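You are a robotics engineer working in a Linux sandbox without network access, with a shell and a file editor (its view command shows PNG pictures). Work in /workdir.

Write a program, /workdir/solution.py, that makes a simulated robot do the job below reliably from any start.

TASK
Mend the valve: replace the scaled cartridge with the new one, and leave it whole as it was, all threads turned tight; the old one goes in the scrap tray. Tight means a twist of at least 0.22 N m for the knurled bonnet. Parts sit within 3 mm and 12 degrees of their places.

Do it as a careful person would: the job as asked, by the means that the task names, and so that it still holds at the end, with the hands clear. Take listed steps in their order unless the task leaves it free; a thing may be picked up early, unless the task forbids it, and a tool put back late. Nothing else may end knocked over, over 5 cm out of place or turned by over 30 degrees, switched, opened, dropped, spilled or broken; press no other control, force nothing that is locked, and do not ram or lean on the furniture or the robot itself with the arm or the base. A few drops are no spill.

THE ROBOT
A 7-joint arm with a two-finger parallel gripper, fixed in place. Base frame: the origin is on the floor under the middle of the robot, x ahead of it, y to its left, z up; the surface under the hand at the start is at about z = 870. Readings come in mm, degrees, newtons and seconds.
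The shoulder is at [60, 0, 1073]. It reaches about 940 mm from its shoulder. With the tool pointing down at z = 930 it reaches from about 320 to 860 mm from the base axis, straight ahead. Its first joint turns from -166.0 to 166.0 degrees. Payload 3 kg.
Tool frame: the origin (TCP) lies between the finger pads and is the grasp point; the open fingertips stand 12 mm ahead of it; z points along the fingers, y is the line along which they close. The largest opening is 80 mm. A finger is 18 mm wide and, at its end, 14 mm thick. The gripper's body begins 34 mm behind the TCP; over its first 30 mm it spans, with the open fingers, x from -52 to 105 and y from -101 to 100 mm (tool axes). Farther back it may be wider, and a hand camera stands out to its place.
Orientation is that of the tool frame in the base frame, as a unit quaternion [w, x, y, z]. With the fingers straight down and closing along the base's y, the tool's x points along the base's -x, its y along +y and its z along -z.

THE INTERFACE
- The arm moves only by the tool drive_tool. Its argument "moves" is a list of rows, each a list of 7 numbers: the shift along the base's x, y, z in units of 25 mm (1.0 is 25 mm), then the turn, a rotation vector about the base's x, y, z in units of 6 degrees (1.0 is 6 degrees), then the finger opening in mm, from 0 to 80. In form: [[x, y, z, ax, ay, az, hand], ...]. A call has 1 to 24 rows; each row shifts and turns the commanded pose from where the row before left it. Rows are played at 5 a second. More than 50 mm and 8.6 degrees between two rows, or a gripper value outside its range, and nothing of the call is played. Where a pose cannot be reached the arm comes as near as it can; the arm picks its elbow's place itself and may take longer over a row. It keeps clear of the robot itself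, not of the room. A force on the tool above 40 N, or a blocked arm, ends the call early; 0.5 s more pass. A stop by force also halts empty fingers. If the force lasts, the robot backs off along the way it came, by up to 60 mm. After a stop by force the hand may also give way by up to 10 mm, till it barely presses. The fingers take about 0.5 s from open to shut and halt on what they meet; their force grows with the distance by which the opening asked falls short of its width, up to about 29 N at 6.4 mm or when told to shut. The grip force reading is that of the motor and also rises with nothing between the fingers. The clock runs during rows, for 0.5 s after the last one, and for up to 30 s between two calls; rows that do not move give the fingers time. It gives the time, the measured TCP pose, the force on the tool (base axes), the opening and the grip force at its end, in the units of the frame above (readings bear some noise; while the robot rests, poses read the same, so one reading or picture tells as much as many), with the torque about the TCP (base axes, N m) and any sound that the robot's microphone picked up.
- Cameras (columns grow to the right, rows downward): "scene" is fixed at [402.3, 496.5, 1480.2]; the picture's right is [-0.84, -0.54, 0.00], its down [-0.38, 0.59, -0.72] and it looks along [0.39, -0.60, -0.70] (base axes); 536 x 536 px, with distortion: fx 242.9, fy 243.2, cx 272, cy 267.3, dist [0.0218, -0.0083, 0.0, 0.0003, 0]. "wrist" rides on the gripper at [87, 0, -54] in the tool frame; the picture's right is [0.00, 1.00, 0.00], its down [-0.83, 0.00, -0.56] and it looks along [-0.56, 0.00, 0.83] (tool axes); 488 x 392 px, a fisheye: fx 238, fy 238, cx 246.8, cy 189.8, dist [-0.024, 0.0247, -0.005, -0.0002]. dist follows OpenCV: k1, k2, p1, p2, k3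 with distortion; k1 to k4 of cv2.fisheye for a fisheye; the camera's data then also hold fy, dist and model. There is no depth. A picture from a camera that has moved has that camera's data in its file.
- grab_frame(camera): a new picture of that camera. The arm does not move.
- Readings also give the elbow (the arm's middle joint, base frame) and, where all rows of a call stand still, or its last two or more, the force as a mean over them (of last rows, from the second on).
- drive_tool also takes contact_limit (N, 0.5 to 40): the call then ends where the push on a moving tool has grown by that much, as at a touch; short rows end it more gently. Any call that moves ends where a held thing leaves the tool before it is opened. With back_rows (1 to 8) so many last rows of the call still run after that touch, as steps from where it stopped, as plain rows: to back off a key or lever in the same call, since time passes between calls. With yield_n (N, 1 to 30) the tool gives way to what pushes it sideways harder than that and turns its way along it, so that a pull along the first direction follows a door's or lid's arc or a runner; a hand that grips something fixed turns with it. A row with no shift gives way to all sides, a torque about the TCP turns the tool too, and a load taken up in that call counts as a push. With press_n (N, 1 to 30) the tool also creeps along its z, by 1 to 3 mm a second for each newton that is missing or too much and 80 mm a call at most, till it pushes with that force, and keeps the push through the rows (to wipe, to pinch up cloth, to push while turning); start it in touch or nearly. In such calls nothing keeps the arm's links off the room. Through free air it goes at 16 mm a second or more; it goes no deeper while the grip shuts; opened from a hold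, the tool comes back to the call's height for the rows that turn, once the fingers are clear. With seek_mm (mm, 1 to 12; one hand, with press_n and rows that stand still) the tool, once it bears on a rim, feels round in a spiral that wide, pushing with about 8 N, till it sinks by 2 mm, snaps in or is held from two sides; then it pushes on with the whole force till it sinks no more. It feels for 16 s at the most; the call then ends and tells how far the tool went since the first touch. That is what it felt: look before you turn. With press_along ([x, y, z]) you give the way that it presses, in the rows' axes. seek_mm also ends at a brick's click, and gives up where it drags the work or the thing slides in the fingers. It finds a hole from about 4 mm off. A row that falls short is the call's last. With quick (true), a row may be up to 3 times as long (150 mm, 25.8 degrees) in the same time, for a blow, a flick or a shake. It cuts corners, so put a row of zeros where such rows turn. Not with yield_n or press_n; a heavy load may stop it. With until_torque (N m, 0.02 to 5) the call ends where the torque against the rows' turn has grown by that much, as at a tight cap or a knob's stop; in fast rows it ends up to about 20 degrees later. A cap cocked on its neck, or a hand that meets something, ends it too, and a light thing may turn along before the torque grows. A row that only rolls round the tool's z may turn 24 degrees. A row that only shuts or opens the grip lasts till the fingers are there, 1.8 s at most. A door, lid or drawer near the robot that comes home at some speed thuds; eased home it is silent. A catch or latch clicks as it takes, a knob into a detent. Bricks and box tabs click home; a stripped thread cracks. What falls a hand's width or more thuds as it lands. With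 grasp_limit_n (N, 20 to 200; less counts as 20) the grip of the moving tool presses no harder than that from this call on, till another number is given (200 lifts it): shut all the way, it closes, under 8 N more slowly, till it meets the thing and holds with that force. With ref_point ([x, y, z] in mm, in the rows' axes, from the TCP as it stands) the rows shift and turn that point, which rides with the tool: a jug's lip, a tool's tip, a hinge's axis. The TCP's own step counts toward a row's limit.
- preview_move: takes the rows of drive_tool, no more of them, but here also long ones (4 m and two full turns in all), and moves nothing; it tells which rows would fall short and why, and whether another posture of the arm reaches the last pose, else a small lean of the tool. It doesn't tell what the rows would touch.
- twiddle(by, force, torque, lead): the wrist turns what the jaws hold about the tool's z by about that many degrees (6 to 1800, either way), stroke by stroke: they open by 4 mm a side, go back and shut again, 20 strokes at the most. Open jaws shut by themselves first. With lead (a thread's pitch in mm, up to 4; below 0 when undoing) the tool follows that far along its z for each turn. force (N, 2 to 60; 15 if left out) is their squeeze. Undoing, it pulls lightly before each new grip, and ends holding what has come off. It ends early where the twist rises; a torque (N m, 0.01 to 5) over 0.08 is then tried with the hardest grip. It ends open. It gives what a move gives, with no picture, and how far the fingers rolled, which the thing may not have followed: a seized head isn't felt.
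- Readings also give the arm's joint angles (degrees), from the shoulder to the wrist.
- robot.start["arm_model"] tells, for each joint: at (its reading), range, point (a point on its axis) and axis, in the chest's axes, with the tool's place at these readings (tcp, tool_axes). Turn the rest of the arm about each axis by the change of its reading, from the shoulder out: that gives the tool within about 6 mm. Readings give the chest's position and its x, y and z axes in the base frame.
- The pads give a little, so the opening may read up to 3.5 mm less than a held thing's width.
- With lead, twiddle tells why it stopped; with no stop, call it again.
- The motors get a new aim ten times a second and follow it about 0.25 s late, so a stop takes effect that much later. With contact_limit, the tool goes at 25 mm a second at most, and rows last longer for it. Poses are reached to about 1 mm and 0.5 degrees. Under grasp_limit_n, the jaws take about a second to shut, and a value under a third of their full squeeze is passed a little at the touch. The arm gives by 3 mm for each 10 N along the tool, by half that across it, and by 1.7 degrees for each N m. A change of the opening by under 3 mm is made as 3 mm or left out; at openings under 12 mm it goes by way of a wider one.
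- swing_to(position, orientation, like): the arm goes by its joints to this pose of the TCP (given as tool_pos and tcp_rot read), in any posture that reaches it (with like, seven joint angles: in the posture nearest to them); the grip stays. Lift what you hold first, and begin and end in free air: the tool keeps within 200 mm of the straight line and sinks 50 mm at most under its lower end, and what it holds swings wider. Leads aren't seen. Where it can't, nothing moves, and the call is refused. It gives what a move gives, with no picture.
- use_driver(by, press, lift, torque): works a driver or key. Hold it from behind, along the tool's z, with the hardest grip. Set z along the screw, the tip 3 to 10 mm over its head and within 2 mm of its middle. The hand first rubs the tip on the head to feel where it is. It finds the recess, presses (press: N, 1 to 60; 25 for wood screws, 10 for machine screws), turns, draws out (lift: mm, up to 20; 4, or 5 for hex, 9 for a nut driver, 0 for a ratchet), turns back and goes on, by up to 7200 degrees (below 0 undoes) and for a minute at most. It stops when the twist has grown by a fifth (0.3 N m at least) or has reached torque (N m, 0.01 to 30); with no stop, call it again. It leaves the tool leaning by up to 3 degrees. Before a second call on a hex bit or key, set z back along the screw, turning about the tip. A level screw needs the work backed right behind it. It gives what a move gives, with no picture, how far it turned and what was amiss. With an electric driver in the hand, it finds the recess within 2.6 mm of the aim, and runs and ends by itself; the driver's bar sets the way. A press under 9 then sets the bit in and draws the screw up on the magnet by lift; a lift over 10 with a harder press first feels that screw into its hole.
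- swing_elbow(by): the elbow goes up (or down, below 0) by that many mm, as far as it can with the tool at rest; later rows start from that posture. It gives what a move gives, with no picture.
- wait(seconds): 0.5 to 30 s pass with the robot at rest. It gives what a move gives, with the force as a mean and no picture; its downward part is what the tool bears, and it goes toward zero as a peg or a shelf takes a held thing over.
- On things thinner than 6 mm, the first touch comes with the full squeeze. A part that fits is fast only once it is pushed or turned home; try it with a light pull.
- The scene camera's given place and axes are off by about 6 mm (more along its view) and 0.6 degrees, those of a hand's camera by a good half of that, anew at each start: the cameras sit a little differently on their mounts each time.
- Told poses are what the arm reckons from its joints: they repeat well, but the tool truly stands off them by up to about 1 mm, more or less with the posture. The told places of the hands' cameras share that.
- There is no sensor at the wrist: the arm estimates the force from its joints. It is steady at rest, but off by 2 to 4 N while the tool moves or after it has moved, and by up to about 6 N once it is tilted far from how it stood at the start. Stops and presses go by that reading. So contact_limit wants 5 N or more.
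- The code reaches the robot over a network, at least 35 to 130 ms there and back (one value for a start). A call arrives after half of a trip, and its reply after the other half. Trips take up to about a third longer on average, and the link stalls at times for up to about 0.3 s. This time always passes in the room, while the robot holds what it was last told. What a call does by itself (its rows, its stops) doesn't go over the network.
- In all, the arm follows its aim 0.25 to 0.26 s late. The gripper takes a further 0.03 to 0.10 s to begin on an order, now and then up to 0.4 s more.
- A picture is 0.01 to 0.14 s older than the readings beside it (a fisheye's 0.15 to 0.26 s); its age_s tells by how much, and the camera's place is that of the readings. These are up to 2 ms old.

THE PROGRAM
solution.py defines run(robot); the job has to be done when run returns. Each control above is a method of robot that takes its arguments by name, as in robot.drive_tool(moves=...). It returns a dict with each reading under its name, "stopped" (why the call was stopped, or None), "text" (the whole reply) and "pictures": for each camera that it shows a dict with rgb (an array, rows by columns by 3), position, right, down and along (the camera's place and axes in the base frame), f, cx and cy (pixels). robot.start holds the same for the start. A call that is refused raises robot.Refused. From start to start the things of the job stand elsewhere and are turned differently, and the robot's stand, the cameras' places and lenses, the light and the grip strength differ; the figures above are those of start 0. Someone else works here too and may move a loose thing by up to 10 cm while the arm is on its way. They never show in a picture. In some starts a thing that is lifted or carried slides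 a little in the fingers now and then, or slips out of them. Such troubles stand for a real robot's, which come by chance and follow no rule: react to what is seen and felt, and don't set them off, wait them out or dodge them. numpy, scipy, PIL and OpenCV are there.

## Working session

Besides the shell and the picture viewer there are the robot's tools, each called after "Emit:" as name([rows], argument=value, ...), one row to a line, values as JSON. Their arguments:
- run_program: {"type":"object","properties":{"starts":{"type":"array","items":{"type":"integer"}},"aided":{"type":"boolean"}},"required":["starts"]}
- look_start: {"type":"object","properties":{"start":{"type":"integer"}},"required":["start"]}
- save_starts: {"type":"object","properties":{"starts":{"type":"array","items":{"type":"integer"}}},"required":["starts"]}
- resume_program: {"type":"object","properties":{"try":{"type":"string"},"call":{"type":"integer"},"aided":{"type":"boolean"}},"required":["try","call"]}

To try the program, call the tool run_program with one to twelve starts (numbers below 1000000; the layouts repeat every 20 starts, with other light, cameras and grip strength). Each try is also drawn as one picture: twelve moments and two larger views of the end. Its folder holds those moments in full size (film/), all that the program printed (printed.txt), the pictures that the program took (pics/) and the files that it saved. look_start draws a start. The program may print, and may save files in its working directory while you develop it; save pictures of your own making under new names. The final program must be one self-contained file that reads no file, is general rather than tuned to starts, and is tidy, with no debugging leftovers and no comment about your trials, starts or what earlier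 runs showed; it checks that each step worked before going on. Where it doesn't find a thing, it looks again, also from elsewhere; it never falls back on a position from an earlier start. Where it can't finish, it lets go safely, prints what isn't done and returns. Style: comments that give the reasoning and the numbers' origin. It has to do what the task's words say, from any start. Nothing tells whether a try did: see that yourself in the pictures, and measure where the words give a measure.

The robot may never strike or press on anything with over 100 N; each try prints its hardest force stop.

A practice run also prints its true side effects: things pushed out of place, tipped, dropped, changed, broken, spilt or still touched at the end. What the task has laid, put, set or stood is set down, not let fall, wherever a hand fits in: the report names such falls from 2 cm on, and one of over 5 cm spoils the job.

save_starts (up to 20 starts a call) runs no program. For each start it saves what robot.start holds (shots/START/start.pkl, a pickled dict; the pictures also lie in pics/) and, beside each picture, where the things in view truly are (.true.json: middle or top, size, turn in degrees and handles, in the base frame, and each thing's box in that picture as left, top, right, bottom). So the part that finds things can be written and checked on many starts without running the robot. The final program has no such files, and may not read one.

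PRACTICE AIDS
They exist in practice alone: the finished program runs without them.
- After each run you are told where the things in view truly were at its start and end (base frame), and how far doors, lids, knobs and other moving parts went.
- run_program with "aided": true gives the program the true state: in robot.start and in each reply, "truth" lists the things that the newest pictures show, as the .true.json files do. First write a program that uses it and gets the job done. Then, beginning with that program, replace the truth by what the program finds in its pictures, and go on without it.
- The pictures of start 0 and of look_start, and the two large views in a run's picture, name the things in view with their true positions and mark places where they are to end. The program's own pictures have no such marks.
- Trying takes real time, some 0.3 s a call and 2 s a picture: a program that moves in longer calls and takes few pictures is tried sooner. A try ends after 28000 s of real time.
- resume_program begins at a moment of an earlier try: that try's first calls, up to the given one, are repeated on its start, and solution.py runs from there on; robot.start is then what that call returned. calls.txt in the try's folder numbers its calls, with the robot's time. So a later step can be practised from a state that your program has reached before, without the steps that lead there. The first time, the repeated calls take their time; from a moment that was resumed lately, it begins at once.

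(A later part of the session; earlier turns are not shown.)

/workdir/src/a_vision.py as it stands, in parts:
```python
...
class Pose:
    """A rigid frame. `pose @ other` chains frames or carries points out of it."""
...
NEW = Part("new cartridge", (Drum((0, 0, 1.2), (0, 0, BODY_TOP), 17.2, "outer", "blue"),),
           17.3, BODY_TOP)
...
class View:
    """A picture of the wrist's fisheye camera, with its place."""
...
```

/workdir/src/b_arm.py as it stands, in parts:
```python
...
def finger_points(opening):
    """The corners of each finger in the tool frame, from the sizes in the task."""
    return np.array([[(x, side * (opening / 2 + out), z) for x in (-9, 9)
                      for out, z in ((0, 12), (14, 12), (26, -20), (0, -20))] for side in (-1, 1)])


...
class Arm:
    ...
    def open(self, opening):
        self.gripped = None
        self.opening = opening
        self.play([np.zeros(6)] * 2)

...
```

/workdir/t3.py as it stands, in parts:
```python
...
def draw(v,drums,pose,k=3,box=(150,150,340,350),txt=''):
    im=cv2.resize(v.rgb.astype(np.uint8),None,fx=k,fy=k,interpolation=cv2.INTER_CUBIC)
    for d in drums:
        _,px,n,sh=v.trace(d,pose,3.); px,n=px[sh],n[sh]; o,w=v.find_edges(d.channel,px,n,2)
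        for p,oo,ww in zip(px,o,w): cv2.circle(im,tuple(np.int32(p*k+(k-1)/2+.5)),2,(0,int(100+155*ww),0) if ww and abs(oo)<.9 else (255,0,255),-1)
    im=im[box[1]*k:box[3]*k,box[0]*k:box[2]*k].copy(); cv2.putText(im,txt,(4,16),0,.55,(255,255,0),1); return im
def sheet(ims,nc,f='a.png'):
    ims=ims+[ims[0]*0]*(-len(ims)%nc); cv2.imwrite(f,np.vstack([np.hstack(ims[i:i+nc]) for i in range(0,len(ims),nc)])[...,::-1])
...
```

Emit:
run_program(starts=[10,11,12,13,14,15,16,17], aided=true)

```text
start 10: the program ran to its end; ended at 86 s after 55 calls; force stops 0; side effects: none; picture: runs/015_start10/film.png
truly, at the start (base frame, mm): new cartridge middle [509.0, 346.0, 900.0], turned -10.0 degrees; knurled bonnet middle [605.0, 225.0, 973.0], turned -90.0 degrees; scaled cartridge middle [604.0, 225.0, 972.0], turned -90.0 degrees; tray top [530.0, 459.0, 874.0], turned -78.0 degrees; shower valve middle [605.0, 225.0, 920.0], turned -90.0 degrees; stone sample middle [520.0, 69.0, 878.0], turned -96.0 degrees; scrap tray middle [530.0, 459.0, 881.0], turned -78.0 degrees; stone sample middle [521.0, -62.0, 878.0], turned -90.0 degrees
truly, at the end (base frame, mm): new cartridge middle [509.0, 346.0, 900.0], turned -10.0 degrees; knurled bonnet middle [605.0, 225.0, 974.0], turned 30.0 degrees; scaled cartridge middle [603.0, 225.0, 972.0], turned -90.0 degrees; tray top [530.0, 459.0, 874.0], turned -78.0 degrees; shower valve middle [605.0, 225.0, 920.0], turned -90.0 degrees; stone sample middle [520.0, 69.0, 878.0], turned -96.0 degrees; canvas drop cloth middle [717.0, 445.0, 891.0], its own corners [[695.0, 453.0, 872.0], [773.0, 321.0, 871.0], [711.0, 394.0, 928.0], [612.0, 581.0, 872.0]], 17% lying open; scrap tray middle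 [530.0, 459.0, 881.0], turned -78.0 degrees; stone sample middle [521.0, -62.0, 878.0], turned -90.0 degrees; flood light head middle [758.0, -95.0, 1023.0], turned to 0.0 degrees (shut 0.0, open 60.0); island cabinet drawer middle [631.0, 450.0, 740.0], slid to 0.0 (shut 0.0, open 400.0); shower valve leaflet middle [924.0, 468.0, 1003.0], turned -97.0 degrees; flood light middle [808.0, -136.0, 955.0], turned -130.0 degrees
truly, parts that move: flood light head turns from 0 (shut) to 60 (open) degrees: 0 at the start, 0 to 0 on the way, 0 at the end; island cabinet drawer slides from 0 (shut) to 400 (open) mm: 0 at the start, 0 to 0 on the way, 0 at the end; drawer cabinet drawer slides from 0 (shut) to 400 (open) mm: 0 at the start, 0 to 0 on the way, 0 at the end
g the valve has moved
g the valve has moved
g the valve has moved

start 11: the program crashed; ended at 138 s after 79 calls; force stops 0; side effects: wj scaled was dropped, not set down; picture: runs/015_start11/film.png
truly, at the start (base frame, mm): new cartridge middle [418.0, 328.0, 900.0], turned 47.0 degrees; knurled bonnet middle [505.0, 225.0, 973.0], turned -90.0 degrees; scaled cartridge middle [504.0, 225.0, 972.0], turned -90.0 degrees; tray top [421.0, 474.0, 874.0], turned -87.0 degrees; stone sample middle [420.0, 69.0, 878.0], turned -96.0 degrees; shower valve middle [505.0, 225.0, 920.0], turned -90.0 degrees; flood light head middle [658.0, -95.0, 1023.0], turned to 0.0 degrees (shut 0.0, open 60.0); stone sample middle [421.0, -62.0, 878.0], turned -90.0 degrees
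truly, at the end (base frame, mm): new cartridge middle [407.0, 324.0, 900.0], turned 27.0 degrees; knurled bonnet middle [505.0, 366.0, 884.0], turned -105.0 degrees; scaled cartridge middle [441.0, 294.0, 888.0], turned 128.0 degrees; tray top [421.0, 474.0, 874.0], turned -87.0 degrees; scrap tray middle [421.0, 474.0, 881.0], turned -87.0 degrees; shower valve middle [506.0, 226.0, 920.0], turned -90.0 degrees; canvas drop cloth middle [617.0, 445.0, 891.0], its own corners [[595.0, 453.0, 872.0], [673.0, 321.0, 871.0], [611.0, 394.0, 928.0], [512.0, 581.0, 872.0]], 17% lying open; island cabinet drawer middle [531.0, 450.0, 740.0], slid to 0.0 (shut 0.0, open 400.0); shower valve leaflet middle [812.0, 443.0, 1003.0], turned -89.0 degrees; stone sample middle [420.0, 69.0, 878.0], turned -96.0 degrees
truly, parts that move: flood light head turns from 0 (shut) to 60 (open) degrees: 0 at the start, 0 to 0 on the way, 0 at the end; island cabinet drawer slides from 0 (shut) to 400 (open) mm: 0 at the start, 0 to 0 on the way, 0 at the end; drawer cabinet drawer slides from 0 (shut) to 400 (open) mm: 0 at the start, 0 to 0 on the way, 0 at the end
g the part slipped out of the fingers
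Traceback (most recent call last):
  File "solution.py", line 1095, in run
    step()
    ~~~~^^
  File "solution.py", line 1140, in g
    try: r = f(self, *a, **k)
             ~^^^^^^^^^^^^^^^
  File "solution.py", line 1037, in scrap_old_cartridge
    self.locate_tray()
    ~~~~~~~~~~~~~~~~^^
  File "solution.py", line 1140, in g
    try: r = f(self, *a, **k)
             ~^^^^^^^^^^^^^^^
  File "solution.py", line 783, in locate_tray
    view = self.look_at(before.at, (before.yaw - 90, before.yaw + 90), self.carrying_height())
  File "solution.py", line 666, in look_at
    self.travel(min(tools, key=lambda tool: self.awkwardness(tool, 0) + abs(heading_of(tool) - now) / 30))
    ~~~~~~~~~~~^^^^^^^^^^^^^^^^^^^^^^^^^^^^^^^^^^^^^^^^^^^^^^^^^^^^^^^^^^^^^^^^^^^^^^^^^^^^^^^^^^^^^^^^^^^
  File "solution.py", line 650, in travel
    self.arm.goto(tool.at_height(max(height, tool.at[2])), step)
    ~~~~~~~~~~~~~^^^^^^^^^^^^^^^^^^^^^^^^^^^^^^^^^^^^^^^^^^^^^^^
  File "solution.py", line 521, in goto
    return self.play(steps + [np.zeros(6)], **stops)
           ~~~~~~~~~^^^^^^^^^^^^^^^^^^^^^^^^^^^^^^^^
  File "solution.py", line 505, in play
    raise Mishap("the part slipped out of the fingers")
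<run_path>.Mishap: the part slipped out of the fingers

During handling of the above exception, another exception occurred:

Traceback (most recent call last):
  File "solution.py", line 1167, in run
    _run(Proxy(robot))
    ~~~~^^^^^^^^^^^^^^
  File "solution.py", line 1099, in run
    job.recover()
    ~~~~~~~~~~~^^
  File "solution.py", line 1140, in g
    try: r = f(self, *a, **k)
             ~^^^^^^^^^^^^^^^
  File "solution.py", line 1084, in recover
    self.park()
    ~~~~~~~~~^^
  File "solution.py", line 1140, in g
    try: r = f(self, *a, **k)
             ~^^^^^^^^^^^^^^^
  File "solution.py", line 890, in park
    for tool in self.placings(place)[:1]:
                ~~~~~~~~~~~~~^^^^^^^
  File "solution.py", line 860, in placings
    costs = [self.awkwardness(tool, self.arm.gripped + 16, self.held.part) + abs(heading_of(tool) - now) / 30
                                    ~~~~~~~~~~~~~~~~~^~~~
TypeError: unsupported operand type(s) for +: 'NoneType' and 'int'

start 12: the program ran to its end; ended at 428 s after 297 calls; force stops 0; side effects: none; picture: runs/015_start12/film.png
truly, at the start (base frame, mm): new cartridge middle [450.0, 257.0, 900.0], turned -66.0 degrees; knurled bonnet middle [605.0, 125.0, 973.0], turned -90.0 degrees; scaled cartridge middle [604.0, 125.0, 972.0], turned -90.0 degrees; tray top [558.0, 311.0, 874.0], turned -93.0 degrees; stone sample middle [520.0, -30.0, 878.0], turned -96.0 degrees; stone sample middle [521.0, -162.0, 878.0], turned -90.0 degrees; shower valve middle [605.0, 125.0, 920.0], turned -90.0 degrees; flood light head middle [758.0, -194.0, 1023.0], turned to 0.0 degrees (shut 0.0, open 60.0); cup hinge middle [520.0, -138.0, 725.0], turned 13.0 degrees
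truly, at the end (base frame, mm): new cartridge middle [602.0, 126.0, 972.0], turned -91.0 degrees; knurled bonnet middle [604.0, 126.0, 973.0], turned -54.0 degrees; scaled cartridge middle [556.0, 314.0, 904.0], turned -120.0 degrees; tray top [558.0, 311.0, 874.0], turned -93.0 degrees; shower valve middle [604.0, 126.0, 920.0], turned -90.0 degrees; scrap tray middle [558.0, 311.0, 881.0], turned -93.0 degrees; canvas drop cloth middle [717.0, 345.0, 891.0], its own corners [[694.0, 353.0, 872.0], [772.0, 221.0, 871.0], [711.0, 295.0, 928.0], [612.0, 481.0, 872.0]], 17% lying open; stone sample middle [519.0, -30.0, 878.0], turned -95.0 degrees; island cabinet drawer middle [631.0, 350.0, 740.0], slid to 0.0 (shut 0.0, open 400.0); shower valve leaflet middle [935.0, 359.0, 1003.0], turned -92.0 degrees; flood light head middle [758.0, -194.0, 1023.0], turned to 0.0 degrees (shut 0.0, open 60.0)
truly, parts that move: flood light head turns from 0 (shut) to 60 (open) degrees: 0 at the start, 0 to 0 on the way, 0 at the end; island cabinet drawer slides from 0 (shut) to 400 (open) mm: 0 at the start, 0 to 0 on the way, 0 at the end; drawer cabinet drawer slides from 0 (shut) to 400 (open) mm: 0 at the start, 0 to 0 on the way, 0 at the end; flood light switch turns from 0 (shut) to 50 (open) degrees: -0 at the start, -0 to -0 on the way, -0 at the end
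g the fingers met something at the bonnet
g the fingers met something at the bonnet
g the bonnet is not down

start 13: the program ran to its end; ended at 389 s after 141 calls; force stops 0; side effects: none; picture: runs/015_start13/film.png
truly, at the start (base frame, mm): new cartridge middle [519.0, 241.0, 900.0], turned -103.0 degrees; knurled bonnet middle [605.0, 125.0, 973.0], turned -90.0 degrees; scaled cartridge middle [604.0, 125.0, 972.0], turned -90.0 degrees; tray top [502.0, 380.0, 874.0], turned -89.0 degrees; stone sample middle [521.0, -162.0, 878.0], turned -90.0 degrees; stone sample middle [520.0, -30.0, 878.0], turned -96.0 degrees; flood light head middle [758.0, -194.0, 1023.0], turned to 0.0 degrees (shut 0.0, open 60.0); shower valve middle [605.0, 125.0, 920.0], turned -90.0 degrees
truly, at the end (base frame, mm): new cartridge middle [603.0, 126.0, 972.0], turned -90.0 degrees; knurled bonnet middle [624.0, 2.0, 884.0], turned -59.0 degrees; scaled cartridge middle [502.0, 382.0, 904.0], turned -180.0 degrees; tray top [502.0, 380.0, 874.0], turned -89.0 degrees; shower valve middle [605.0, 126.0, 920.0], turned -90.0 degrees; stone sample middle [520.0, -30.0, 878.0], turned -96.0 degrees; stone sample middle [521.0, -162.0, 878.0], turned -90.0 degrees; scrap tray middle [502.0, 380.0, 881.0], turned -89.0 degrees
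truly, parts that move: flood light head turns from 0 (shut) to 60 (open) degrees: 0 at the start, 0 to 0 on the way, 0 at the end; island cabinet drawer slides from 0 (shut) to 400 (open) mm: 0 at the start, 0 to 0 on the way, 0 at the end; drawer cabinet drawer slides from 0 (shut) to 400 (open) mm: 0 at the start, 0 to 0 on the way, 0 at the end; flood light switch turns from 0 (shut) to 50 (open) degrees: -0 at the start, -0 to -0 on the way, -0 at the end
g the new cartridge is not home
g the new cartridge was not found
g the new cartridge was not found

start 14: the program ran to its end; ended at 82 s after 55 calls; force stops 0; side effects: none; picture: runs/015_start14/film.png
truly, at the start (base frame, mm): new cartridge middle [455.0, 262.0, 900.0], turned -157.0 degrees; knurled bonnet middle [555.0, 175.0, 973.0], turned -90.0 degrees; scaled cartridge middle [554.0, 175.0, 972.0], turned -90.0 degrees; tray top [465.0, 422.0, 874.0], turned -99.0 degrees; shower valve middle [555.0, 175.0, 920.0], turned -90.0 degrees; scrap tray middle [465.0, 422.0, 881.0], turned -99.0 degrees; stone sample middle [470.0, 19.0, 878.0], turned -96.0 degrees
truly, at the end (base frame, mm): new cartridge middle [455.0, 262.0, 900.0], turned -157.0 degrees; knurled bonnet middle [555.0, 175.0, 974.0], turned 29.0 degrees; scaled cartridge middle [554.0, 175.0, 972.0], turned -90.0 degrees; tray top [465.0, 422.0, 874.0], turned -99.0 degrees; shower valve middle [555.0, 175.0, 920.0], turned -90.0 degrees; stone sample middle [470.0, 19.0, 878.0], turned -96.0 degrees; canvas drop cloth middle [667.0, 395.0, 891.0], its own corners [[645.0, 403.0, 872.0], [723.0, 271.0, 871.0], [661.0, 344.0, 928.0], [562.0, 531.0, 872.0]], 17% lying open; scrap tray middle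 [465.0, 422.0, 881.0], turned -99.0 degrees; stone sample middle [471.0, -112.0, 878.0], turned -90.0 degrees; flood light head middle [708.0, -145.0, 1023.0], turned to 0.0 degrees (shut 0.0, open 60.0); shower valve leaflet middle [895.0, 351.0, 1003.0], turned -85.0 degrees; island cabinet drawer middle [581.0, 400.0, 740.0], slid to 0.0 (shut 0.0, open 400.0); flood light middle [758.0, -186.0, 955.0], turned -130.0 degrees
truly, parts that move: flood light head turns from 0 (shut) to 60 (open) degrees: 0 at the start, 0 to 0 on the way, 0 at the end; island cabinet drawer slides from 0 (shut) to 400 (open) mm: 0 at the start, 0 to 0 on the way, 0 at the end; drawer cabinet drawer slides from 0 (shut) to 400 (open) mm: 0 at the start, 0 to 0 on the way, 0 at the end
g the valve has moved
g the valve has moved
g the valve has moved

start 15: the program ran to its end; ended at 366 s after 250 calls; force stops 0; side effects: none; picture: runs/015_start15/film.png
truly, at the start (base frame, mm): new cartridge middle [468.0, 419.0, 900.0], turned -94.0 degrees; knurled bonnet middle [605.0, 275.0, 973.0], turned -90.0 degrees; scaled cartridge middle [603.0, 275.0, 972.0], turned -90.0 degrees; tray top [580.0, 423.0, 874.0], turned -123.0 degrees; shower valve middle [605.0, 275.0, 920.0], turned -90.0 degrees; stone sample middle [520.0, 120.0, 878.0], turned -96.0 degrees; scrap tray middle [580.0, 423.0, 881.0], turned -123.0 degrees; stone sample middle [521.0, -12.0, 878.0], turned -90.0 degrees; canvas drop cloth middle [717.0, 495.0, 891.0], its own corners [[694.0, 503.0, 872.0], [772.0, 371.0, 871.0], [711.0, 445.0, 928.0], [612.0, 631.0, 872.0]], 17% lying open; flood light head middle [758.0, -44.0, 1023.0], turned to 0.0 degrees (shut 0.0, open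 60.0)
truly, at the end (base frame, mm): new cartridge middle [606.0, 277.0, 972.0], turned -93.0 degrees; knurled bonnet middle [607.0, 277.0, 973.0], turned -42.0 degrees; scaled cartridge middle [578.0, 422.0, 904.0], turned -105.0 degrees; tray top [580.0, 423.0, 874.0], turned -123.0 degrees; shower valve middle [607.0, 277.0, 920.0], turned -91.0 degrees; scrap tray middle [580.0, 423.0, 881.0], turned -123.0 degrees; canvas drop cloth middle [717.0, 495.0, 891.0], its own corners [[694.0, 503.0, 872.0], [772.0, 371.0, 871.0], [711.0, 445.0, 928.0], [612.0, 631.0, 872.0]], 17% lying open; stone sample middle [518.0, 120.0, 878.0], turned -95.0 degrees; shower valve leaflet middle [939.0, 444.0, 1003.0], turned -86.0 degrees; island cabinet drawer middle [631.0, 500.0, 740.0], slid to 0.0 (shut 0.0, open 400.0); stone sample middle [521.0, -12.0, 878.0], turned -90.0 degrees; flood light head middle [758.0, -44.0, 1023.0], turned to 0.0 degrees (shut 0.0, open 60.0)
truly, parts that move: flood light head turns from 0 (shut) to 60 (open) degrees: 0 at the start, 0 to 0 on the way, 0 at the end; island cabinet drawer slides from 0 (shut) to 400 (open) mm: 0 at the start, 0 to 0 on the way, 0 at the end; drawer cabinet drawer slides from 0 (shut) to 400 (open) mm: 0 at the start, 0 to 0 on the way, 0 at the end; flood light switch turns from 0 (shut) to 50 (open) degrees: -0 at the start, -0 to -0 on the way, -0 at the end
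g the new cartridge has moved

start 16: the program ran to its end; ended at 391 s after 156 calls; force stops 0; side effects: none; picture: runs/015_start16/film.png
truly, at the start (base frame, mm): new cartridge middle [403.0, 337.0, 900.0], turned -95.0 degrees; knurled bonnet middle [555.0, 175.0, 973.0], turned -90.0 degrees; scaled cartridge middle [554.0, 175.0, 972.0], turned -90.0 degrees; tray top [505.0, 370.0, 874.0], turned -90.0 degrees; stone sample middle [470.0, 19.0, 878.0], turned -96.0 degrees; stone sample middle [471.0, -112.0, 878.0], turned -90.0 degrees; shower valve middle [555.0, 175.0, 920.0], turned -90.0 degrees; flood light head middle [708.0, -145.0, 1023.0], turned to 0.0 degrees (shut 0.0, open 60.0)
truly, at the end (base frame, mm): new cartridge middle [554.0, 176.0, 972.0], turned -90.0 degrees; knurled bonnet middle [703.0, 80.0, 884.0], turned 10.0 degrees; scaled cartridge middle [504.0, 371.0, 904.0], turned -90.0 degrees; tray top [505.0, 370.0, 874.0], turned -90.0 degrees; shower valve middle [556.0, 176.0, 920.0], turned -90.0 degrees; stone sample middle [470.0, 19.0, 878.0], turned -96.0 degrees; stone sample middle [471.0, -112.0, 878.0], turned -90.0 degrees; flood light head middle [708.0, -145.0, 1023.0], turned to 0.0 degrees (shut 0.0, open 60.0); scrap tray middle [505.0, 370.0, 881.0], turned -90.0 degrees
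truly, parts that move: flood light head turns from 0 (shut) to 60 (open) degrees: 0 at the start, 0 to 0 on the way, 0 at the end; island cabinet drawer slides from 0 (shut) to 400 (open) mm: 0 at the start, 0 to 0 on the way, 0 at the end; drawer cabinet drawer slides from 0 (shut) to 400 (open) mm: 0 at the start, 0 to 0 on the way, 0 at the end; flood light switch turns from 0 (shut) to 50 (open) degrees: -0 at the start, -0 to -0 on the way, -0 at the end
g the valve has moved
g the new cartridge is not home
g the new cartridge was not found
g the new cartridge was not found

start 17: the program ran to its end; ended at 101 s after 56 calls; force stops 0; side effects: none; picture: runs/015_start17/film.png
truly, at the start (base frame, mm): new cartridge middle [455.0, 311.0, 900.0], turned -81.0 degrees; knurled bonnet middle [555.0, 225.0, 973.0], turned -90.0 degrees; scaled cartridge middle [554.0, 225.0, 972.0], turned -90.0 degrees; tray top [552.0, 361.0, 874.0], turned -88.0 degrees; scrap tray middle [552.0, 361.0, 881.0], turned -88.0 degrees; shower valve middle [555.0, 225.0, 920.0], turned -90.0 degrees; stone sample middle [470.0, 70.0, 878.0], turned -96.0 degrees
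truly, at the end (base frame, mm): new cartridge middle [455.0, 311.0, 900.0], turned -81.0 degrees; knurled bonnet middle [556.0, 227.0, 974.0], turned 30.0 degrees; scaled cartridge middle [555.0, 227.0, 972.0], turned -90.0 degrees; tray top [552.0, 361.0, 874.0], turned -88.0 degrees; shower valve middle [556.0, 227.0, 920.0], turned -90.0 degrees; scrap tray middle [552.0, 361.0, 881.0], turned -88.0 degrees; stone sample middle [470.0, 70.0, 878.0], turned -96.0 degrees; canvas drop cloth middle [667.0, 445.0, 891.0], its own corners [[644.0, 453.0, 872.0], [722.0, 321.0, 871.0], [661.0, 395.0, 928.0], [562.0, 581.0, 872.0]], 17% lying open; stone sample middle [471.0, -62.0, 878.0], turned -90.0 degrees; shower valve leaflet middle [865.0, 378.0, 1003.0], turned -91.0 degrees; flood light head middle [708.0, -94.0, 1023.0], turned to 0.0 degrees (shut 0.0, open 60.0); island cabinet drawer middle [581.0, 450.0, 740.0], slid to 0.0 (shut 0.0, open 400.0); flood light middle [758.0, -136.0, 955.0], turned -130.0 degrees
truly, parts that move: flood light head turns from 0 (shut) to 60 (open) degrees: 0 at the start, 0 to 0 on the way, 0 at the end; island cabinet drawer slides from 0 (shut) to 400 (open) mm: 0 at the start, 0 to 0 on the way, 0 at the end; drawer cabinet drawer slides from 0 (shut) to 400 (open) mm: 0 at the start, 0 to 0 on the way, 0 at the end
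g the valve has moved
g the valve has moved
g the valve has moved
```

```bash
cd /workdir && cat > lg.sh <<'E'
#!/bin/sh
# lg.sh run 'from' 'to' : compact log excerpt
awk "/$2/,/$3/" runs/$1/log.txt | sed -E 's/, /,/g; s/stopped in row/STOP/; s/: the .*//' | cut -c1-${4:-170}
E
chmod +x lg.sh; ./lg.sh 015_start12 '>> put_on_bonnet' 'zzz' | sed -E 's/ S\[.*N\[[^ ]*//; s/ V\[.*\]-90//' | awk '/^#/{ if ($0 ~ /conta|PIC/) print; next} {print}' | head -90
```

```text
>> put_on_bonnet
>> locate bonnet
#116 PIC 17 K[621,3,884]-57/0
>> spot bonnet . . 25
<< spot <[619.3,3.3,871.8] yaw 0.0 lean 0.0> 
<< locate <[619.3,3.3,871.8] yaw 0.0 lean 0.0> 
>> handiest bonnet .
<< handiest Grasp<[619.3,3.3,890.8] yaw -90.0 lean 180.0> h 90 
>> pick bonnet <[619.3,3.3,871.8] yaw 0.0 lean 0.0> Grasp<[619.3,3.3,890.8] yaw -90.0 lean 180.0> h 90
#120 PIC 18 K[621,3,884]-57/0
     fit pick Fit(<[620.3,3.1,871.2] yaw 0.0 lean 0.0> sup 0.51)
>> close_on bonnet <[619.3,3.3,871.8] yaw 0.0 lean 0.0> Grasp<[619.3,3.3,890.8] yaw -90.0 lean 180.0> h 90
#123 t195.8 7r conta [619.1,3.6,897.9] h90.0 l0.3 F [-0.9,-0.3,2.8] Mz 0.19 w 66.4 K[621,3,884]-57/0 STOP 7
#124 t196.9 2r conta [619.0,3.6,898.0] h90.0 l0.3 F [0.1,-0.8,2.1] Mz 0.13 w 66.4 K[621,3,884]-57/0 STOP 2
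!! close_on the fingers met something at the bonnet
!! pick the fingers met something at the bonnet
!! put_on_bonnet the fingers met something at the bonnet
>> recover
<< recover None 
>> put_on_bonnet
>> locate bonnet
#128 PIC 19 K[621,3,884]-57/0
>> spot bonnet . . 25
<< spot <[619.6,3.6,870.4] yaw 0.0 lean 0.0> 
<< locate <[619.6,3.6,870.4] yaw 0.0 lean 0.0> 
>> handiest bonnet .
<< handiest Grasp<[619.6,3.6,889.4] yaw -90.0 lean 180.0> h 90 
>> pick bonnet <[619.6,3.6,870.4] yaw 0.0 lean 0.0> Grasp<[619.6,3.6,889.4] yaw -90.0 lean 180.0> h 90
#132 PIC 20 K[621,3,884]-57/0
     fit pick Fit(<[620.3,3.0,870.9] yaw 0.0 lean 0.0> sup 0.51)
>> close_on bonnet <[619.6,3.6,870.4] yaw 0.0 lean 0.0> Grasp<[619.6,3.6,889.4] yaw -90.0 lean 180.0> h 90
#135 t210.7 7r conta [619.0,3.3,898.2] h90.0 l0.1 F [0.4,-0.8,2.2] Mz 0.25 w 67.0 K[621,3,884]-57/0 STOP 6
#136 t211.8 3r conta [618.9,3.3,898.3] h90.0 l0.1 F [0.5,-0.9,1.8] Mz 0.2 w 67.0 K[621,3,884]-57/0 STOP 3
!! close_on the fingers met something at the bonnet
!! pick the fingers met something at the bonnet
!! put_on_bonnet the fingers met something at the bonnet
>> recover
<< recover None 
>> put_on_bonnet
>> locate bonnet
#140 PIC 21 K[621,3,884]-57/0
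>> spot bonnet . . 25
<< spot None 
>> spot bonnet . . 150
<< spot <[619.7,3.3,870.6] yaw 0.0 lean 0.0> 
#142 PIC 22 K[621,3,884]-57/0
>> spot bonnet . . 25
<< spot None 
>> spot bonnet . . 150
<< spot None 
#145 PIC 23 K[621,3,884]-57/0
>> spot bonnet . . 400
<< spot <[615.3,2.2,871.0] yaw 0.0 lean 0.0> 
#147 PIC 24 K[621,3,884]-57/0
>> spot bonnet . . 25
<< spot <[621.8,5.5,868.7] yaw 0.0 lean 0.0> 
<< locate <[621.8,5.5,868.7] yaw 0.0 lean 0.0> 
>> handiest bonnet .
<< handiest Grasp<[621.8,5.5,887.7] yaw -90.0 lean 180.0> h 90 
>> pick bonnet <[621.8,5.5,868.7] yaw 0.0 lean 0.0> Grasp<[621.8,5.5,887.7] yaw -90.0 lean 180.0> h 90
#151 PIC 25 K[621,3,884]-57/0
     fit pick Fit(<[620.7,3.6,870.4] yaw 0.0 lean 0.0> sup 0.55)
>> close_on bonnet <[621.8,5.5,868.7] yaw 0.0 lean 0.0> Grasp<[621.8,5.5,887.7] yaw -90.0 lean 180.0> h 90
#154 t246.8 7r conta [621.9,5.0,887.6] h90.3 l0.0 F [0.8,0.1,2.2] Mz 0.28 w 67.0 K[621,3,884]-57/0 
<< close_on None grip <[-0.4,0.2,19.0] yaw -89.7 lean 179.8>[-0.     0.003 -1.   ] part <[621.8,5.5,868.7] yaw 0.0 lean 0.0>
#156 PIC 26 K[622,3,884]-56/0
<< pick None 
#159 PIC 27 K[603,124,1028]-45/0
>> check_valve .
     fit check_valve Fit(<[603.2,126.3,870.0] yaw 178.4 lean 0.0> sup 0.75)
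<< check_valve None valve <[603.2,126.3,870.0] yaw 178.4 lean 0.0>
>> check_grip .
     fit check_grip Fit(<[602.8,123.7,1015.0] yaw 11.4 lean 0.7> sup 0.71)
<< check_grip None grip <[2.5,-0.0,17.2] yaw -89.7 lean 178.9>[-0.018  0.006 -1.   ] part <[602.8,123.7,1015.0] yaw 11.4 lean 0.7>
>> feed <[603.2,126.3,967.0] yaw 11.5 lean 0.0> 1003.00 .
#162 t259.4 24r conta [603.4,128.3,988.1] h101.8 l0.8 F [-0.2,0.8,1.0] Mz 0.28 w 50.0 K[604,126,984]-45/1 
#163 t260.8 8r conta [603.4,128.3,988.0] h101.8 l0.8 F [-0.7,0.8,2.8] Mz 0.23 w 50.0 K[604,126,984]-45/1 STOP 4
#164 t262.1 8r conta [603.4,128.4,987.9] h101.8 l0.6 F [-0.6,1.1,2.4] Mz 0.16 w 50.0 K[604,126,984]-45/0 STOP 4
#166 PIC 28 K[604,126,1020]-45/1
>> check_grip .
     fit check_grip Fit(<[603.7,126.2,1007.3] yaw 11.4 lean 0.5> sup 0.69)
<< check_grip None grip <[2.3,-0.2,16.9] yaw -89.7 lean 178.9>[-0.019  0.003 -1.   ] part <[603.7,126.2,1007.3] yaw 11.4 lean 0.5>
#169 t270.8 24r conta [602.5,128.2,988.1] h102.2 l1.2 F [-1.0,0.6,1.5] Mz 0.26 w 50.0 K[604,126,984]-44/1 
#170 t272.0 8r conta [602.5,128.3,988.1] h102.2 l1.1 F [-1.3,0.4,2.6] Mz 0.21 w 50.0 K[604,126,984]-44/1 STOP 3
#171 t273.4 8r conta [602.4,128.3,988.1] h102.2 l1.1 F [-1.0,0.4,2.6] Mz 0.17 w 50.0 K[604,126,984]-44/1 STOP 4
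#173 PIC 29 K[603,126,1020]-44/1
>> check_grip .
     fit check_grip Fit(<[603.2,126.2,1006.8] yaw 11.9 lean 0.3> sup 0.74)
<< check_grip None grip <[2.6,-0.4,16.7] yaw -89.7 lean 178.7>[-0.023  0.001 -1.   ] part <[603.2,126.2,1006.8] yaw 11.9 lean 0.3>
#176 t281.7 24r conta [603.9,128.9,995.7] h101.7 l1.1 F [-0.1,0.2,1.5] Mz 0.31 w 50.0 K[605,127,992]-45/1 STOP 
```

```bash
cd /workdir && ./lg.sh 015_start11 '>> close_on old' 'zzz' | head -30; for s in 13 15 16; do ./lg.sh 015_start$s '>> fit_new' '<< on_valve' | sed -E 's/ K\[.*S\[[^ ]*//; s/ V\[.*\]-90//' | awk '/^#/{ if ($0 ~ /conta|PIC/) print; next} /^>>/{next} {print}' | head -40; done
```

```text
>> close_on old cartridge <[505.9,227.1,942.0] yaw -179.5 lean 0.0> Grasp<[505.9,227.1,997.5] yaw -89.5 lean 180.0> h 90
#74 t130.2 4r  [505.7,226.9,1020.3] h90.4 l0.1 F [0.4,2.0,1.2] Mz 0.01 w 29.8 K[505,366,884]-105/0 S[504,226,972]-90/0 N[418,328,900]47/0 V[505,226,920]-90 
#75 t131.0 1r  [506.4,227.8,1020.4] h90.4 l0.1 F [-0.2,1.1,0.6] Mz 0.01 w 29.8 K[505,366,884]-105/0 S[504,226,972]-90/0 N[418,328,900]47/0 V[505,226,920]-90 
#76 t132.8 6r conta [506.4,227.6,997.4] h90.4 l0.1 F [-0.2,1.1,1.3] Mz 0.01 w 29.8 K[505,366,884]-105/0 S[504,226,972]-90/0 N[418,328,900]47/0 V[505,226,920]-90 
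#77 t134.1 2r  [506.1,227.6,997.1] h90.4 l0.3 F [-0.8,0.6,1.5] Mz 0.03 w 8.4 K[505,366,884]-105/0 S[505,226,973]-90/1 N[418,328,900]47/0 V[506,226,920]-90 
<< close_on None grip <[0.2,0.4,55.1] yaw 89.9 lean 179.7>[ 0.004 -0.004 -1.   ] part <[505.9,227.1,942.0] yaw -179.5 lean 0.0>
#78 t135.7 5r  [506.0,227.5,1041.6] h90.4 l0.5 F [0.0,0.6,0.2] Mz -0.06 w 8.4 K[505,366,884]-105/0 S[505,225,1018]-90/0 N[418,328,900]47/0 V[506,226,920]-90 
>> locate_tray
#79 t137.6 12r  [477.3,379.6,1041.2] h36.0 l0.1 F [0.8,0.8,0.8] Mz -0.03 w 0.0 K[505,366,884]-105/0 S[440,294,888]128/90 N[407,324,900]27/0 V[506,226,920]-90 STOP 7
!! locate_tray the part slipped out of the fingers
!! scrap_old_cartridge the part slipped out of the fingers
>> recover
>> park
#92 PIC 11 N[519,241,900]-103/0
<< spot <[520.8,242.2,869.8] yaw 0.0 lean 0.0> 
<< locate <[520.8,242.2,869.8] yaw 0.0 lean 0.0> 
#93 PIC 12 N[519,241,900]-103/0
<< handiest Grasp<[520.8,242.2,925.3] yaw -103.0 lean 180.0> h 77 
#97 PIC 13 N[519,241,900]-103/0
     fit pick Fit(<[520.5,242.3,869.4] yaw 167.0 lean 0.0> sup 0.66)
#100 t163.3 6r conta [520.3,242.5,924.9] h77.1 l0.2 F [0.8,0.5,1.9] Mz 0.14 w 30.4 N[519,241,900]-103/0 
<< close_on None grip <[0.1,-0.7,55.1] yaw 89.6 lean 179.8>[ 0.     0.003 -1.   ] part <[520.8,242.2,869.8] yaw 167.0 lean 0.0>
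#102 PIC 14 N[519,241,901]-103/0
<< pick None 
#105 PIC 15 N[604,125,1017]-90/0
     fit check_valve Fit(<[605.1,126.3,870.0] yaw -179.9 lean 0.0> sup 0.83)
<< check_valve None valve <[605.1,126.3,870.0] yaw -179.9 lean 0.0>
     fit check_grip Fit(<[605.5,124.9,987.6] yaw -179.9 lean 1.7> sup 0.57)
<< check_grip None grip <[1.6,-0.4,53.5] yaw 89.6 lean 178.5>[-0.026  0.003 -1.   ] part <[605.5,124.9,987.6] yaw -179.9 lean 1.7>
#108 t175.3 24r conta [604.4,126.3,997.5] h90.2 l1.7 F [-0.9,1.0,1.4] Mz 0.05 w 8.4 N[603,126,973]-90/2 
#109 t176.7 6r conta [604.4,126.3,997.3] h90.2 l1.7 F [-0.7,0.7,2.0] Mz 0.04 w 8.4 N[603,126,973]-90/2 STOP 4
#110 t178.0 6r conta [604.4,126.3,997.3] h90.2 l1.7 F [-0.6,1.1,2.3] Mz -0.03 w 8.4 N[603,126,973]-90/2 STOP 4
<< feed None 
#114 PIC 16 N[603,126,972]-90/0
<< look_at_valve . valve <[604.5,126.9,870.0] yaw -179.7 lean 0.0>
<< on_valve None 
#119 PIC 17 N[603,126,972]-90/0
<< spot None 
#121 PIC 18 N[603,126,972]-90/0
<< spot None 
#123 PIC 19 N[603,126,972]-90/0
<< spot None 
#125 PIC 20 N[603,126,972]-90/0
<< spot None 
#127 PIC 21 N[603,126,972]-90/0
<< spot None 
!! locate the new cartridge was not found
!! fit_new_cartridge the new cartridge was not found
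<< recover None 
#131 PIC 22 N[603,126,972]-90/0
<< spot None 
#133 PIC 23 N[603,126,972]-90/0
<< spot None 
#92 PIC 11 N[468,419,900]-94/0
<< spot <[469.1,419.6,868.5] yaw 0.0 lean 0.0> 
<< locate <[469.1,419.6,868.5] yaw 0.0 lean 0.0> 
#93 PIC 12 N[468,419,900]-94/0
<< handiest Grasp<[469.1,419.6,924.0] yaw 176.0 lean 180.0> h -4 
#97 PIC 13 N[478,474,900]-88/0
     fit pick Fit(<[469.1,419.6,868.5] yaw 176.0 lean 0.0> sup 0.00)
!! pick the new cartridge has moved
!! fit_new_cartridge the new cartridge has moved
<< recover None 
#101 PIC 14 N[478,474,900]-88/0
<< spot None 
<< spot <[481.1,475.1,868.3] yaw 0.0 lean 0.0> 
#103 PIC 15 N[478,474,900]-88/0
<< spot <[480.3,475.2,868.1] yaw 0.0 lean 0.0> 
<< locate <[480.3,475.2,868.1] yaw 0.0 lean 0.0> 
#104 PIC 16 N[478,474,900]-88/0
<< handiest Grasp<[480.3,475.2,923.6] yaw -87.0 lean 180.0> h 93 
#108 PIC 17 N[478,474,900]-88/0
     fit pick Fit(<[480.7,474.4,868.5] yaw -177.0 lean 0.0> sup 0.66)
#111 t160.5 6r conta [480.0,475.5,924.4] h92.8 l0.1 F [0.7,-0.1,1.3] Mz 0.0 w 29.8 N[479,474,900]-88/0 
<< close_on None grip <[0.4,-0.2,56.2] yaw 89.8 lean 180.0>[ 0.  0. -1.] part <[480.3,475.2,868.1] yaw -177.0 lean 0.0>
#113 PIC 18 N[479,474,900]-89/0
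<< pick None 
#116 PIC 19 N[604,274,1018]-92/0
     fit check_valve Fit(<[605.6,275.8,870.0] yaw 179.3 lean 0.0> sup 0.76)
<< check_valve None valve <[605.6,275.8,870.0] yaw 179.3 lean 0.0>
     fit check_grip Fit(<[605.8,272.4,989.9] yaw 179.1 lean 0.6> sup 0.58)
<< check_grip None grip <[2.5,-0.5,52.3] yaw 89.8 lean 179.4>[-0.011  0.001 -1.   ] part <[605.8,272.4,989.9] yaw 179.1 lean 0.6>
#119 t173.3 24r conta [605.5,277.6,996.6] h89.2 l0.2 F [-0.1,-2.3,-0.2] Mz -0.06 w 8.3 N[604,276,973]-92/0 
#120 t174.4 7r conta [605.3,277.5,996.3] h89.4 l0.3 F [-0.6,-0.7,0.7] Mz -0.02 w 8.3 N[604,276,972]-92/0 STOP 3
#121 t175.7 6r conta [605.3,277.4,996.3] h89.4 l0.4 F [-0.1,1.0,0.5] Mz -0.06 w 8.3 N[604,276,972]-92/0 STOP 4
<< feed None 
#125 PIC 20 N[604,277,972]-92/0
<< look_at_valve . valve <[604.5,275.9,870.0] yaw 179.3 lean 0.0>
<< on_valve <[604.7,275.3,943.8] yaw 179.3 lean 0.0> 
#106 PIC 13 N[403,337,900]-95/0
<< spot <[404.2,336.9,868.9] yaw 0.0 lean 0.0> 
<< locate <[404.2,336.9,868.9] yaw 0.0 lean 0.0> 
#107 PIC 14 N[403,337,900]-95/0
<< handiest Grasp<[404.2,336.9,924.4] yaw -96.0 lean 180.0> h 84 
#111 PIC 15 N[403,337,900]-95/0
     fit pick Fit(<[404.5,337.3,869.1] yaw 174.0 lean 0.0> sup 0.72)
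#114 t168.4 6r conta [404.7,337.1,924.5] h84.1 l0.2 F [-0.5,1.4,0.8] Mz 0.12 w 30.4 N[403,337,900]-95/0 
<< close_on None grip <[0.4,0.6,55.7] yaw 90.1 lean 179.8>[-0.003  0.    -1.   ] part <[404.2,336.9,868.9] yaw 174.0 lean 0.0>
#116 PIC 16 N[403,337,901]-96/0
<< pick None 
#120 PIC 17 N[555,177,1018]-90/0
     fit check_valve Fit(<[556.3,176.8,870.0] yaw 179.8 lean 0.0> sup 0.84)
<< check_valve None valve <[556.3,176.8,870.0] yaw 179.8 lean 0.0>
     fit check_grip Fit(<[557.4,177.1,989.0] yaw 179.8 lean 0.7> sup 0.69)
<< check_grip None grip <[0.8,-0.5,53.0] yaw 90.1 lean 179.7>[ 0.005 -0.001 -1.   ] part <[557.4,177.1,989.0] yaw 179.8 lean 0.7>
#123 t182.2 24r conta [556.1,177.4,997.5] h89.8 l0.6 F [-0.3,-1.1,0.0] Mz 0.07 w 8.5 N[555,177,973]-90/1 
#124 t183.4 6r conta [555.7,177.2,996.7] h89.8 l0.4 F [-0.4,1.7,0.5] Mz 0.1 w 8.5 N[554,177,973]-90/1 STOP 3
#125 t184.5 6r conta [555.7,177.2,996.7] h89.8 l0.4 F [-0.2,1.6,-1.0] Mz 0.07 w 8.5 N[554,177,973]-90/1 STOP 3
<< feed None 
#129 PIC 18 N[554,176,972]-90/0
<< look_at_valve . valve <[556.3,176.4,870.0] yaw 179.7 lean 0.0>
<< on_valve None 
#134 PIC 19 N[554,176,972]-90/0
<< spot None 
#136 PIC 20 N[554,176,972]-90/0
<< spot None 
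#138 PIC 21 N[554,176,972]-90/0
<< spot None 
#140 PIC 22 N[554,176,972]-90/0
<< spot None 
#142 PIC 23 N[554,176,972]-90/0
<< spot None 
!! locate the new cartridge was not found
!! fit_new_cartridge the new cartridge was not found
<< recover None 
#146 PIC 24 N[554,176,972]-90/0
<< spot None 
#148 PIC 25 N[554,176,972]-90/0
<< spot None 
```

```bash
cd /workdir && cat >> t3.py <<'E'
def load(run,n):
    d=pickle.load(open(f'runs/{run}/{n:02d}.pkl','rb')); tool=Pose(*d['tool'])
    v=View(d['pic'],Pose(*d['mount']),tool@finger_points(d['w'])); d['tool']=tool; d['valve']=d['valve'] and Pose(*d['valve'])
    if d['held']: d['grip']=Pose(*d['held'][1:])
    return d,v
E
cat > t5.py <<'E'
from t3 import *
ims=[]
for run,n in [('015_start13',14),('015_start13',15),('015_start15',18),('015_start15',19),('015_start16',16),('015_start16',17)]:
    d,v=load(run,n); ims.append(draw(v,NEW.drums,d['tool']@d['grip'],k=5,box=(190,160,305,290),txt=f'{run} {n}'))
sheet(ims,3)
E
python3 t5.py; ./lg.sh 015_start15 '>> feed <.6...., 2...., 967' 'zzz' | sed -E 's/ S\[.*N\[[^ ]*//; s/ V\[.*\]-9.//' | head -14;  for s in 12 15; do ./lg.sh 015_start$s '>> tighten' '<< tighten' | grep '^#' | sed -E 's/.*Mz ([^ ]*) .*K\[[^ ]*\]([-0-9]*).*/\2:\1/' | tr '\n' ' '; echo; done;  ./lg.sh 015_start12 '<< tighten' 'zzz' | grep -v '^#'
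```

```text
>> feed <[606.4,276.5,967.0] yaw 39.5 lean 0.0> 1003.00 .
#150 t249.8 2r  [606.5,276.0,1034.3] h114.7 l1.0 F [-0.2,1.1,-1.0] Mz -0.13 w 49.6 K[606,277,1021]-32/1 
#151 t250.6 1r  [606.4,275.9,1034.3] h114.7 l1.0 F [-0.2,1.1,-0.9] Mz -0.13 w 49.6 K[606,277,1021]-32/1 
#152 t255.9 24r conta [606.0,275.4,997.8] h114.7 l1.0 F [0.1,0.5,-0.2] Mz 0.13 w 49.6 K[605,277,984]-32/1 
#153 t257.3 8r conta [606.0,275.5,997.6] h114.7 l1.0 F [-0.1,0.1,-0.4] Mz 0.08 w 49.6 K[605,277,984]-32/1 STOP 
#154 t258.6 7r conta [606.0,275.5,997.5] h114.7 l1.0 F [-0.1,0.5,0.3] Mz 0.06 w 49.6 K[605,277,984]-32/0 STOP 4
<< feed None 
#155 t259.7 2r  [606.0,275.5,997.5] h114.7 l1.0 F [0.0,0.6,0.1] Mz 0.07 w 65.6 K[605,276,981]-32/0 
#156 t260.7 2r  [605.6,277.0,986.2] h114.7 l0.1 F [-0.1,0.1,0.1] Mz 0.0 w 65.6 K[605,276,981]-32/0 
#157 t261.4 1r  [606.8,276.7,986.3] h114.7 l0.2 F [-0.2,0.6,-0.3] Mz -0.03 w 65.6 K[605,276,981]-32/0 
>> screw_down
#158 t262.4 2r  [606.7,276.7,986.4] h114.7 l0.1 F [-0.3,0.7,-0.2] Mz -0.02 w 65.6 K[605,276,981]-32/0 
#159 t263.5 3r  [606.7,277.1,986.4] h177.7 l0.3 F [1.7,1.0,0.2] Mz -0.13 w 65.6 K[605,276,981]-32/0 
#160 t264.2 1r  [606.6,277.0,985.5] h177.2 l0.3 F [1.3,0.4,0.3] Mz -0.11 w 65.6 K[605,276,981]-32/0 
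27:0.17 25:0.06 23:0.12 21:0.1 20:0.09 17:0.07 15:0.02 13:0.12 11:0.1 9:0.04 7:0.16 5:0.12 3:0.08 1:0.09 -1:0.17 -3:0.2 -5:0.11 -7:0.13 -9:0.13 -11:0.06 -13:0.09 -15:0.1 -17:0.06 -19:0.18 -21:0.09 -23:0.08 -25:0.12 -27:0.05 -29:0.11 -31:0.14 -33:0.14 -35:0.09 -37:0.14 -39:0.09 -41:0.22 -43:0.2 -45:0.14 -47:0.27 -48:0.29 -50:0.48 -52:0.3 -53:0.82 -55:0.64 
38:-0.08 36:-0.12 35:-0.05 32:-0.06 30:-0.02 28:-0.06 27:0.06 24:-0.05 23:-0.06 20:0.02 18:0.0 16:-0.04 15:-0.08 12:0.03 10:0.02 8:0.03 6:-0.04 4:0.01 2:-0.03 0:-0.04 -2:-0.04 -4:-0.12 -6:-0.05 -8:0.0 -10:0.01 -12:-0.05 -14:0.02 -16:-0.04 -18:-0.02 -20:-0.06 -22:0.04 -24:-0.03 -26:0.0 -27:-0.01 -30:0.07 -32:0.06 -34:-0.03 -35:0.22 -37:0.17 -39:0.31 -41:0.53 -42:0.95 
<< tighten True 
<< screw_down None 
>> look_at_valve
<< look_at_valve . valve <[601.8,127.9,870.0] yaw 178.1 lean 0.0>
>> on_valve bonnet .
<< on_valve None 
!! put_on_bonnet the bonnet is not down
>> recover
<< recover None 
```

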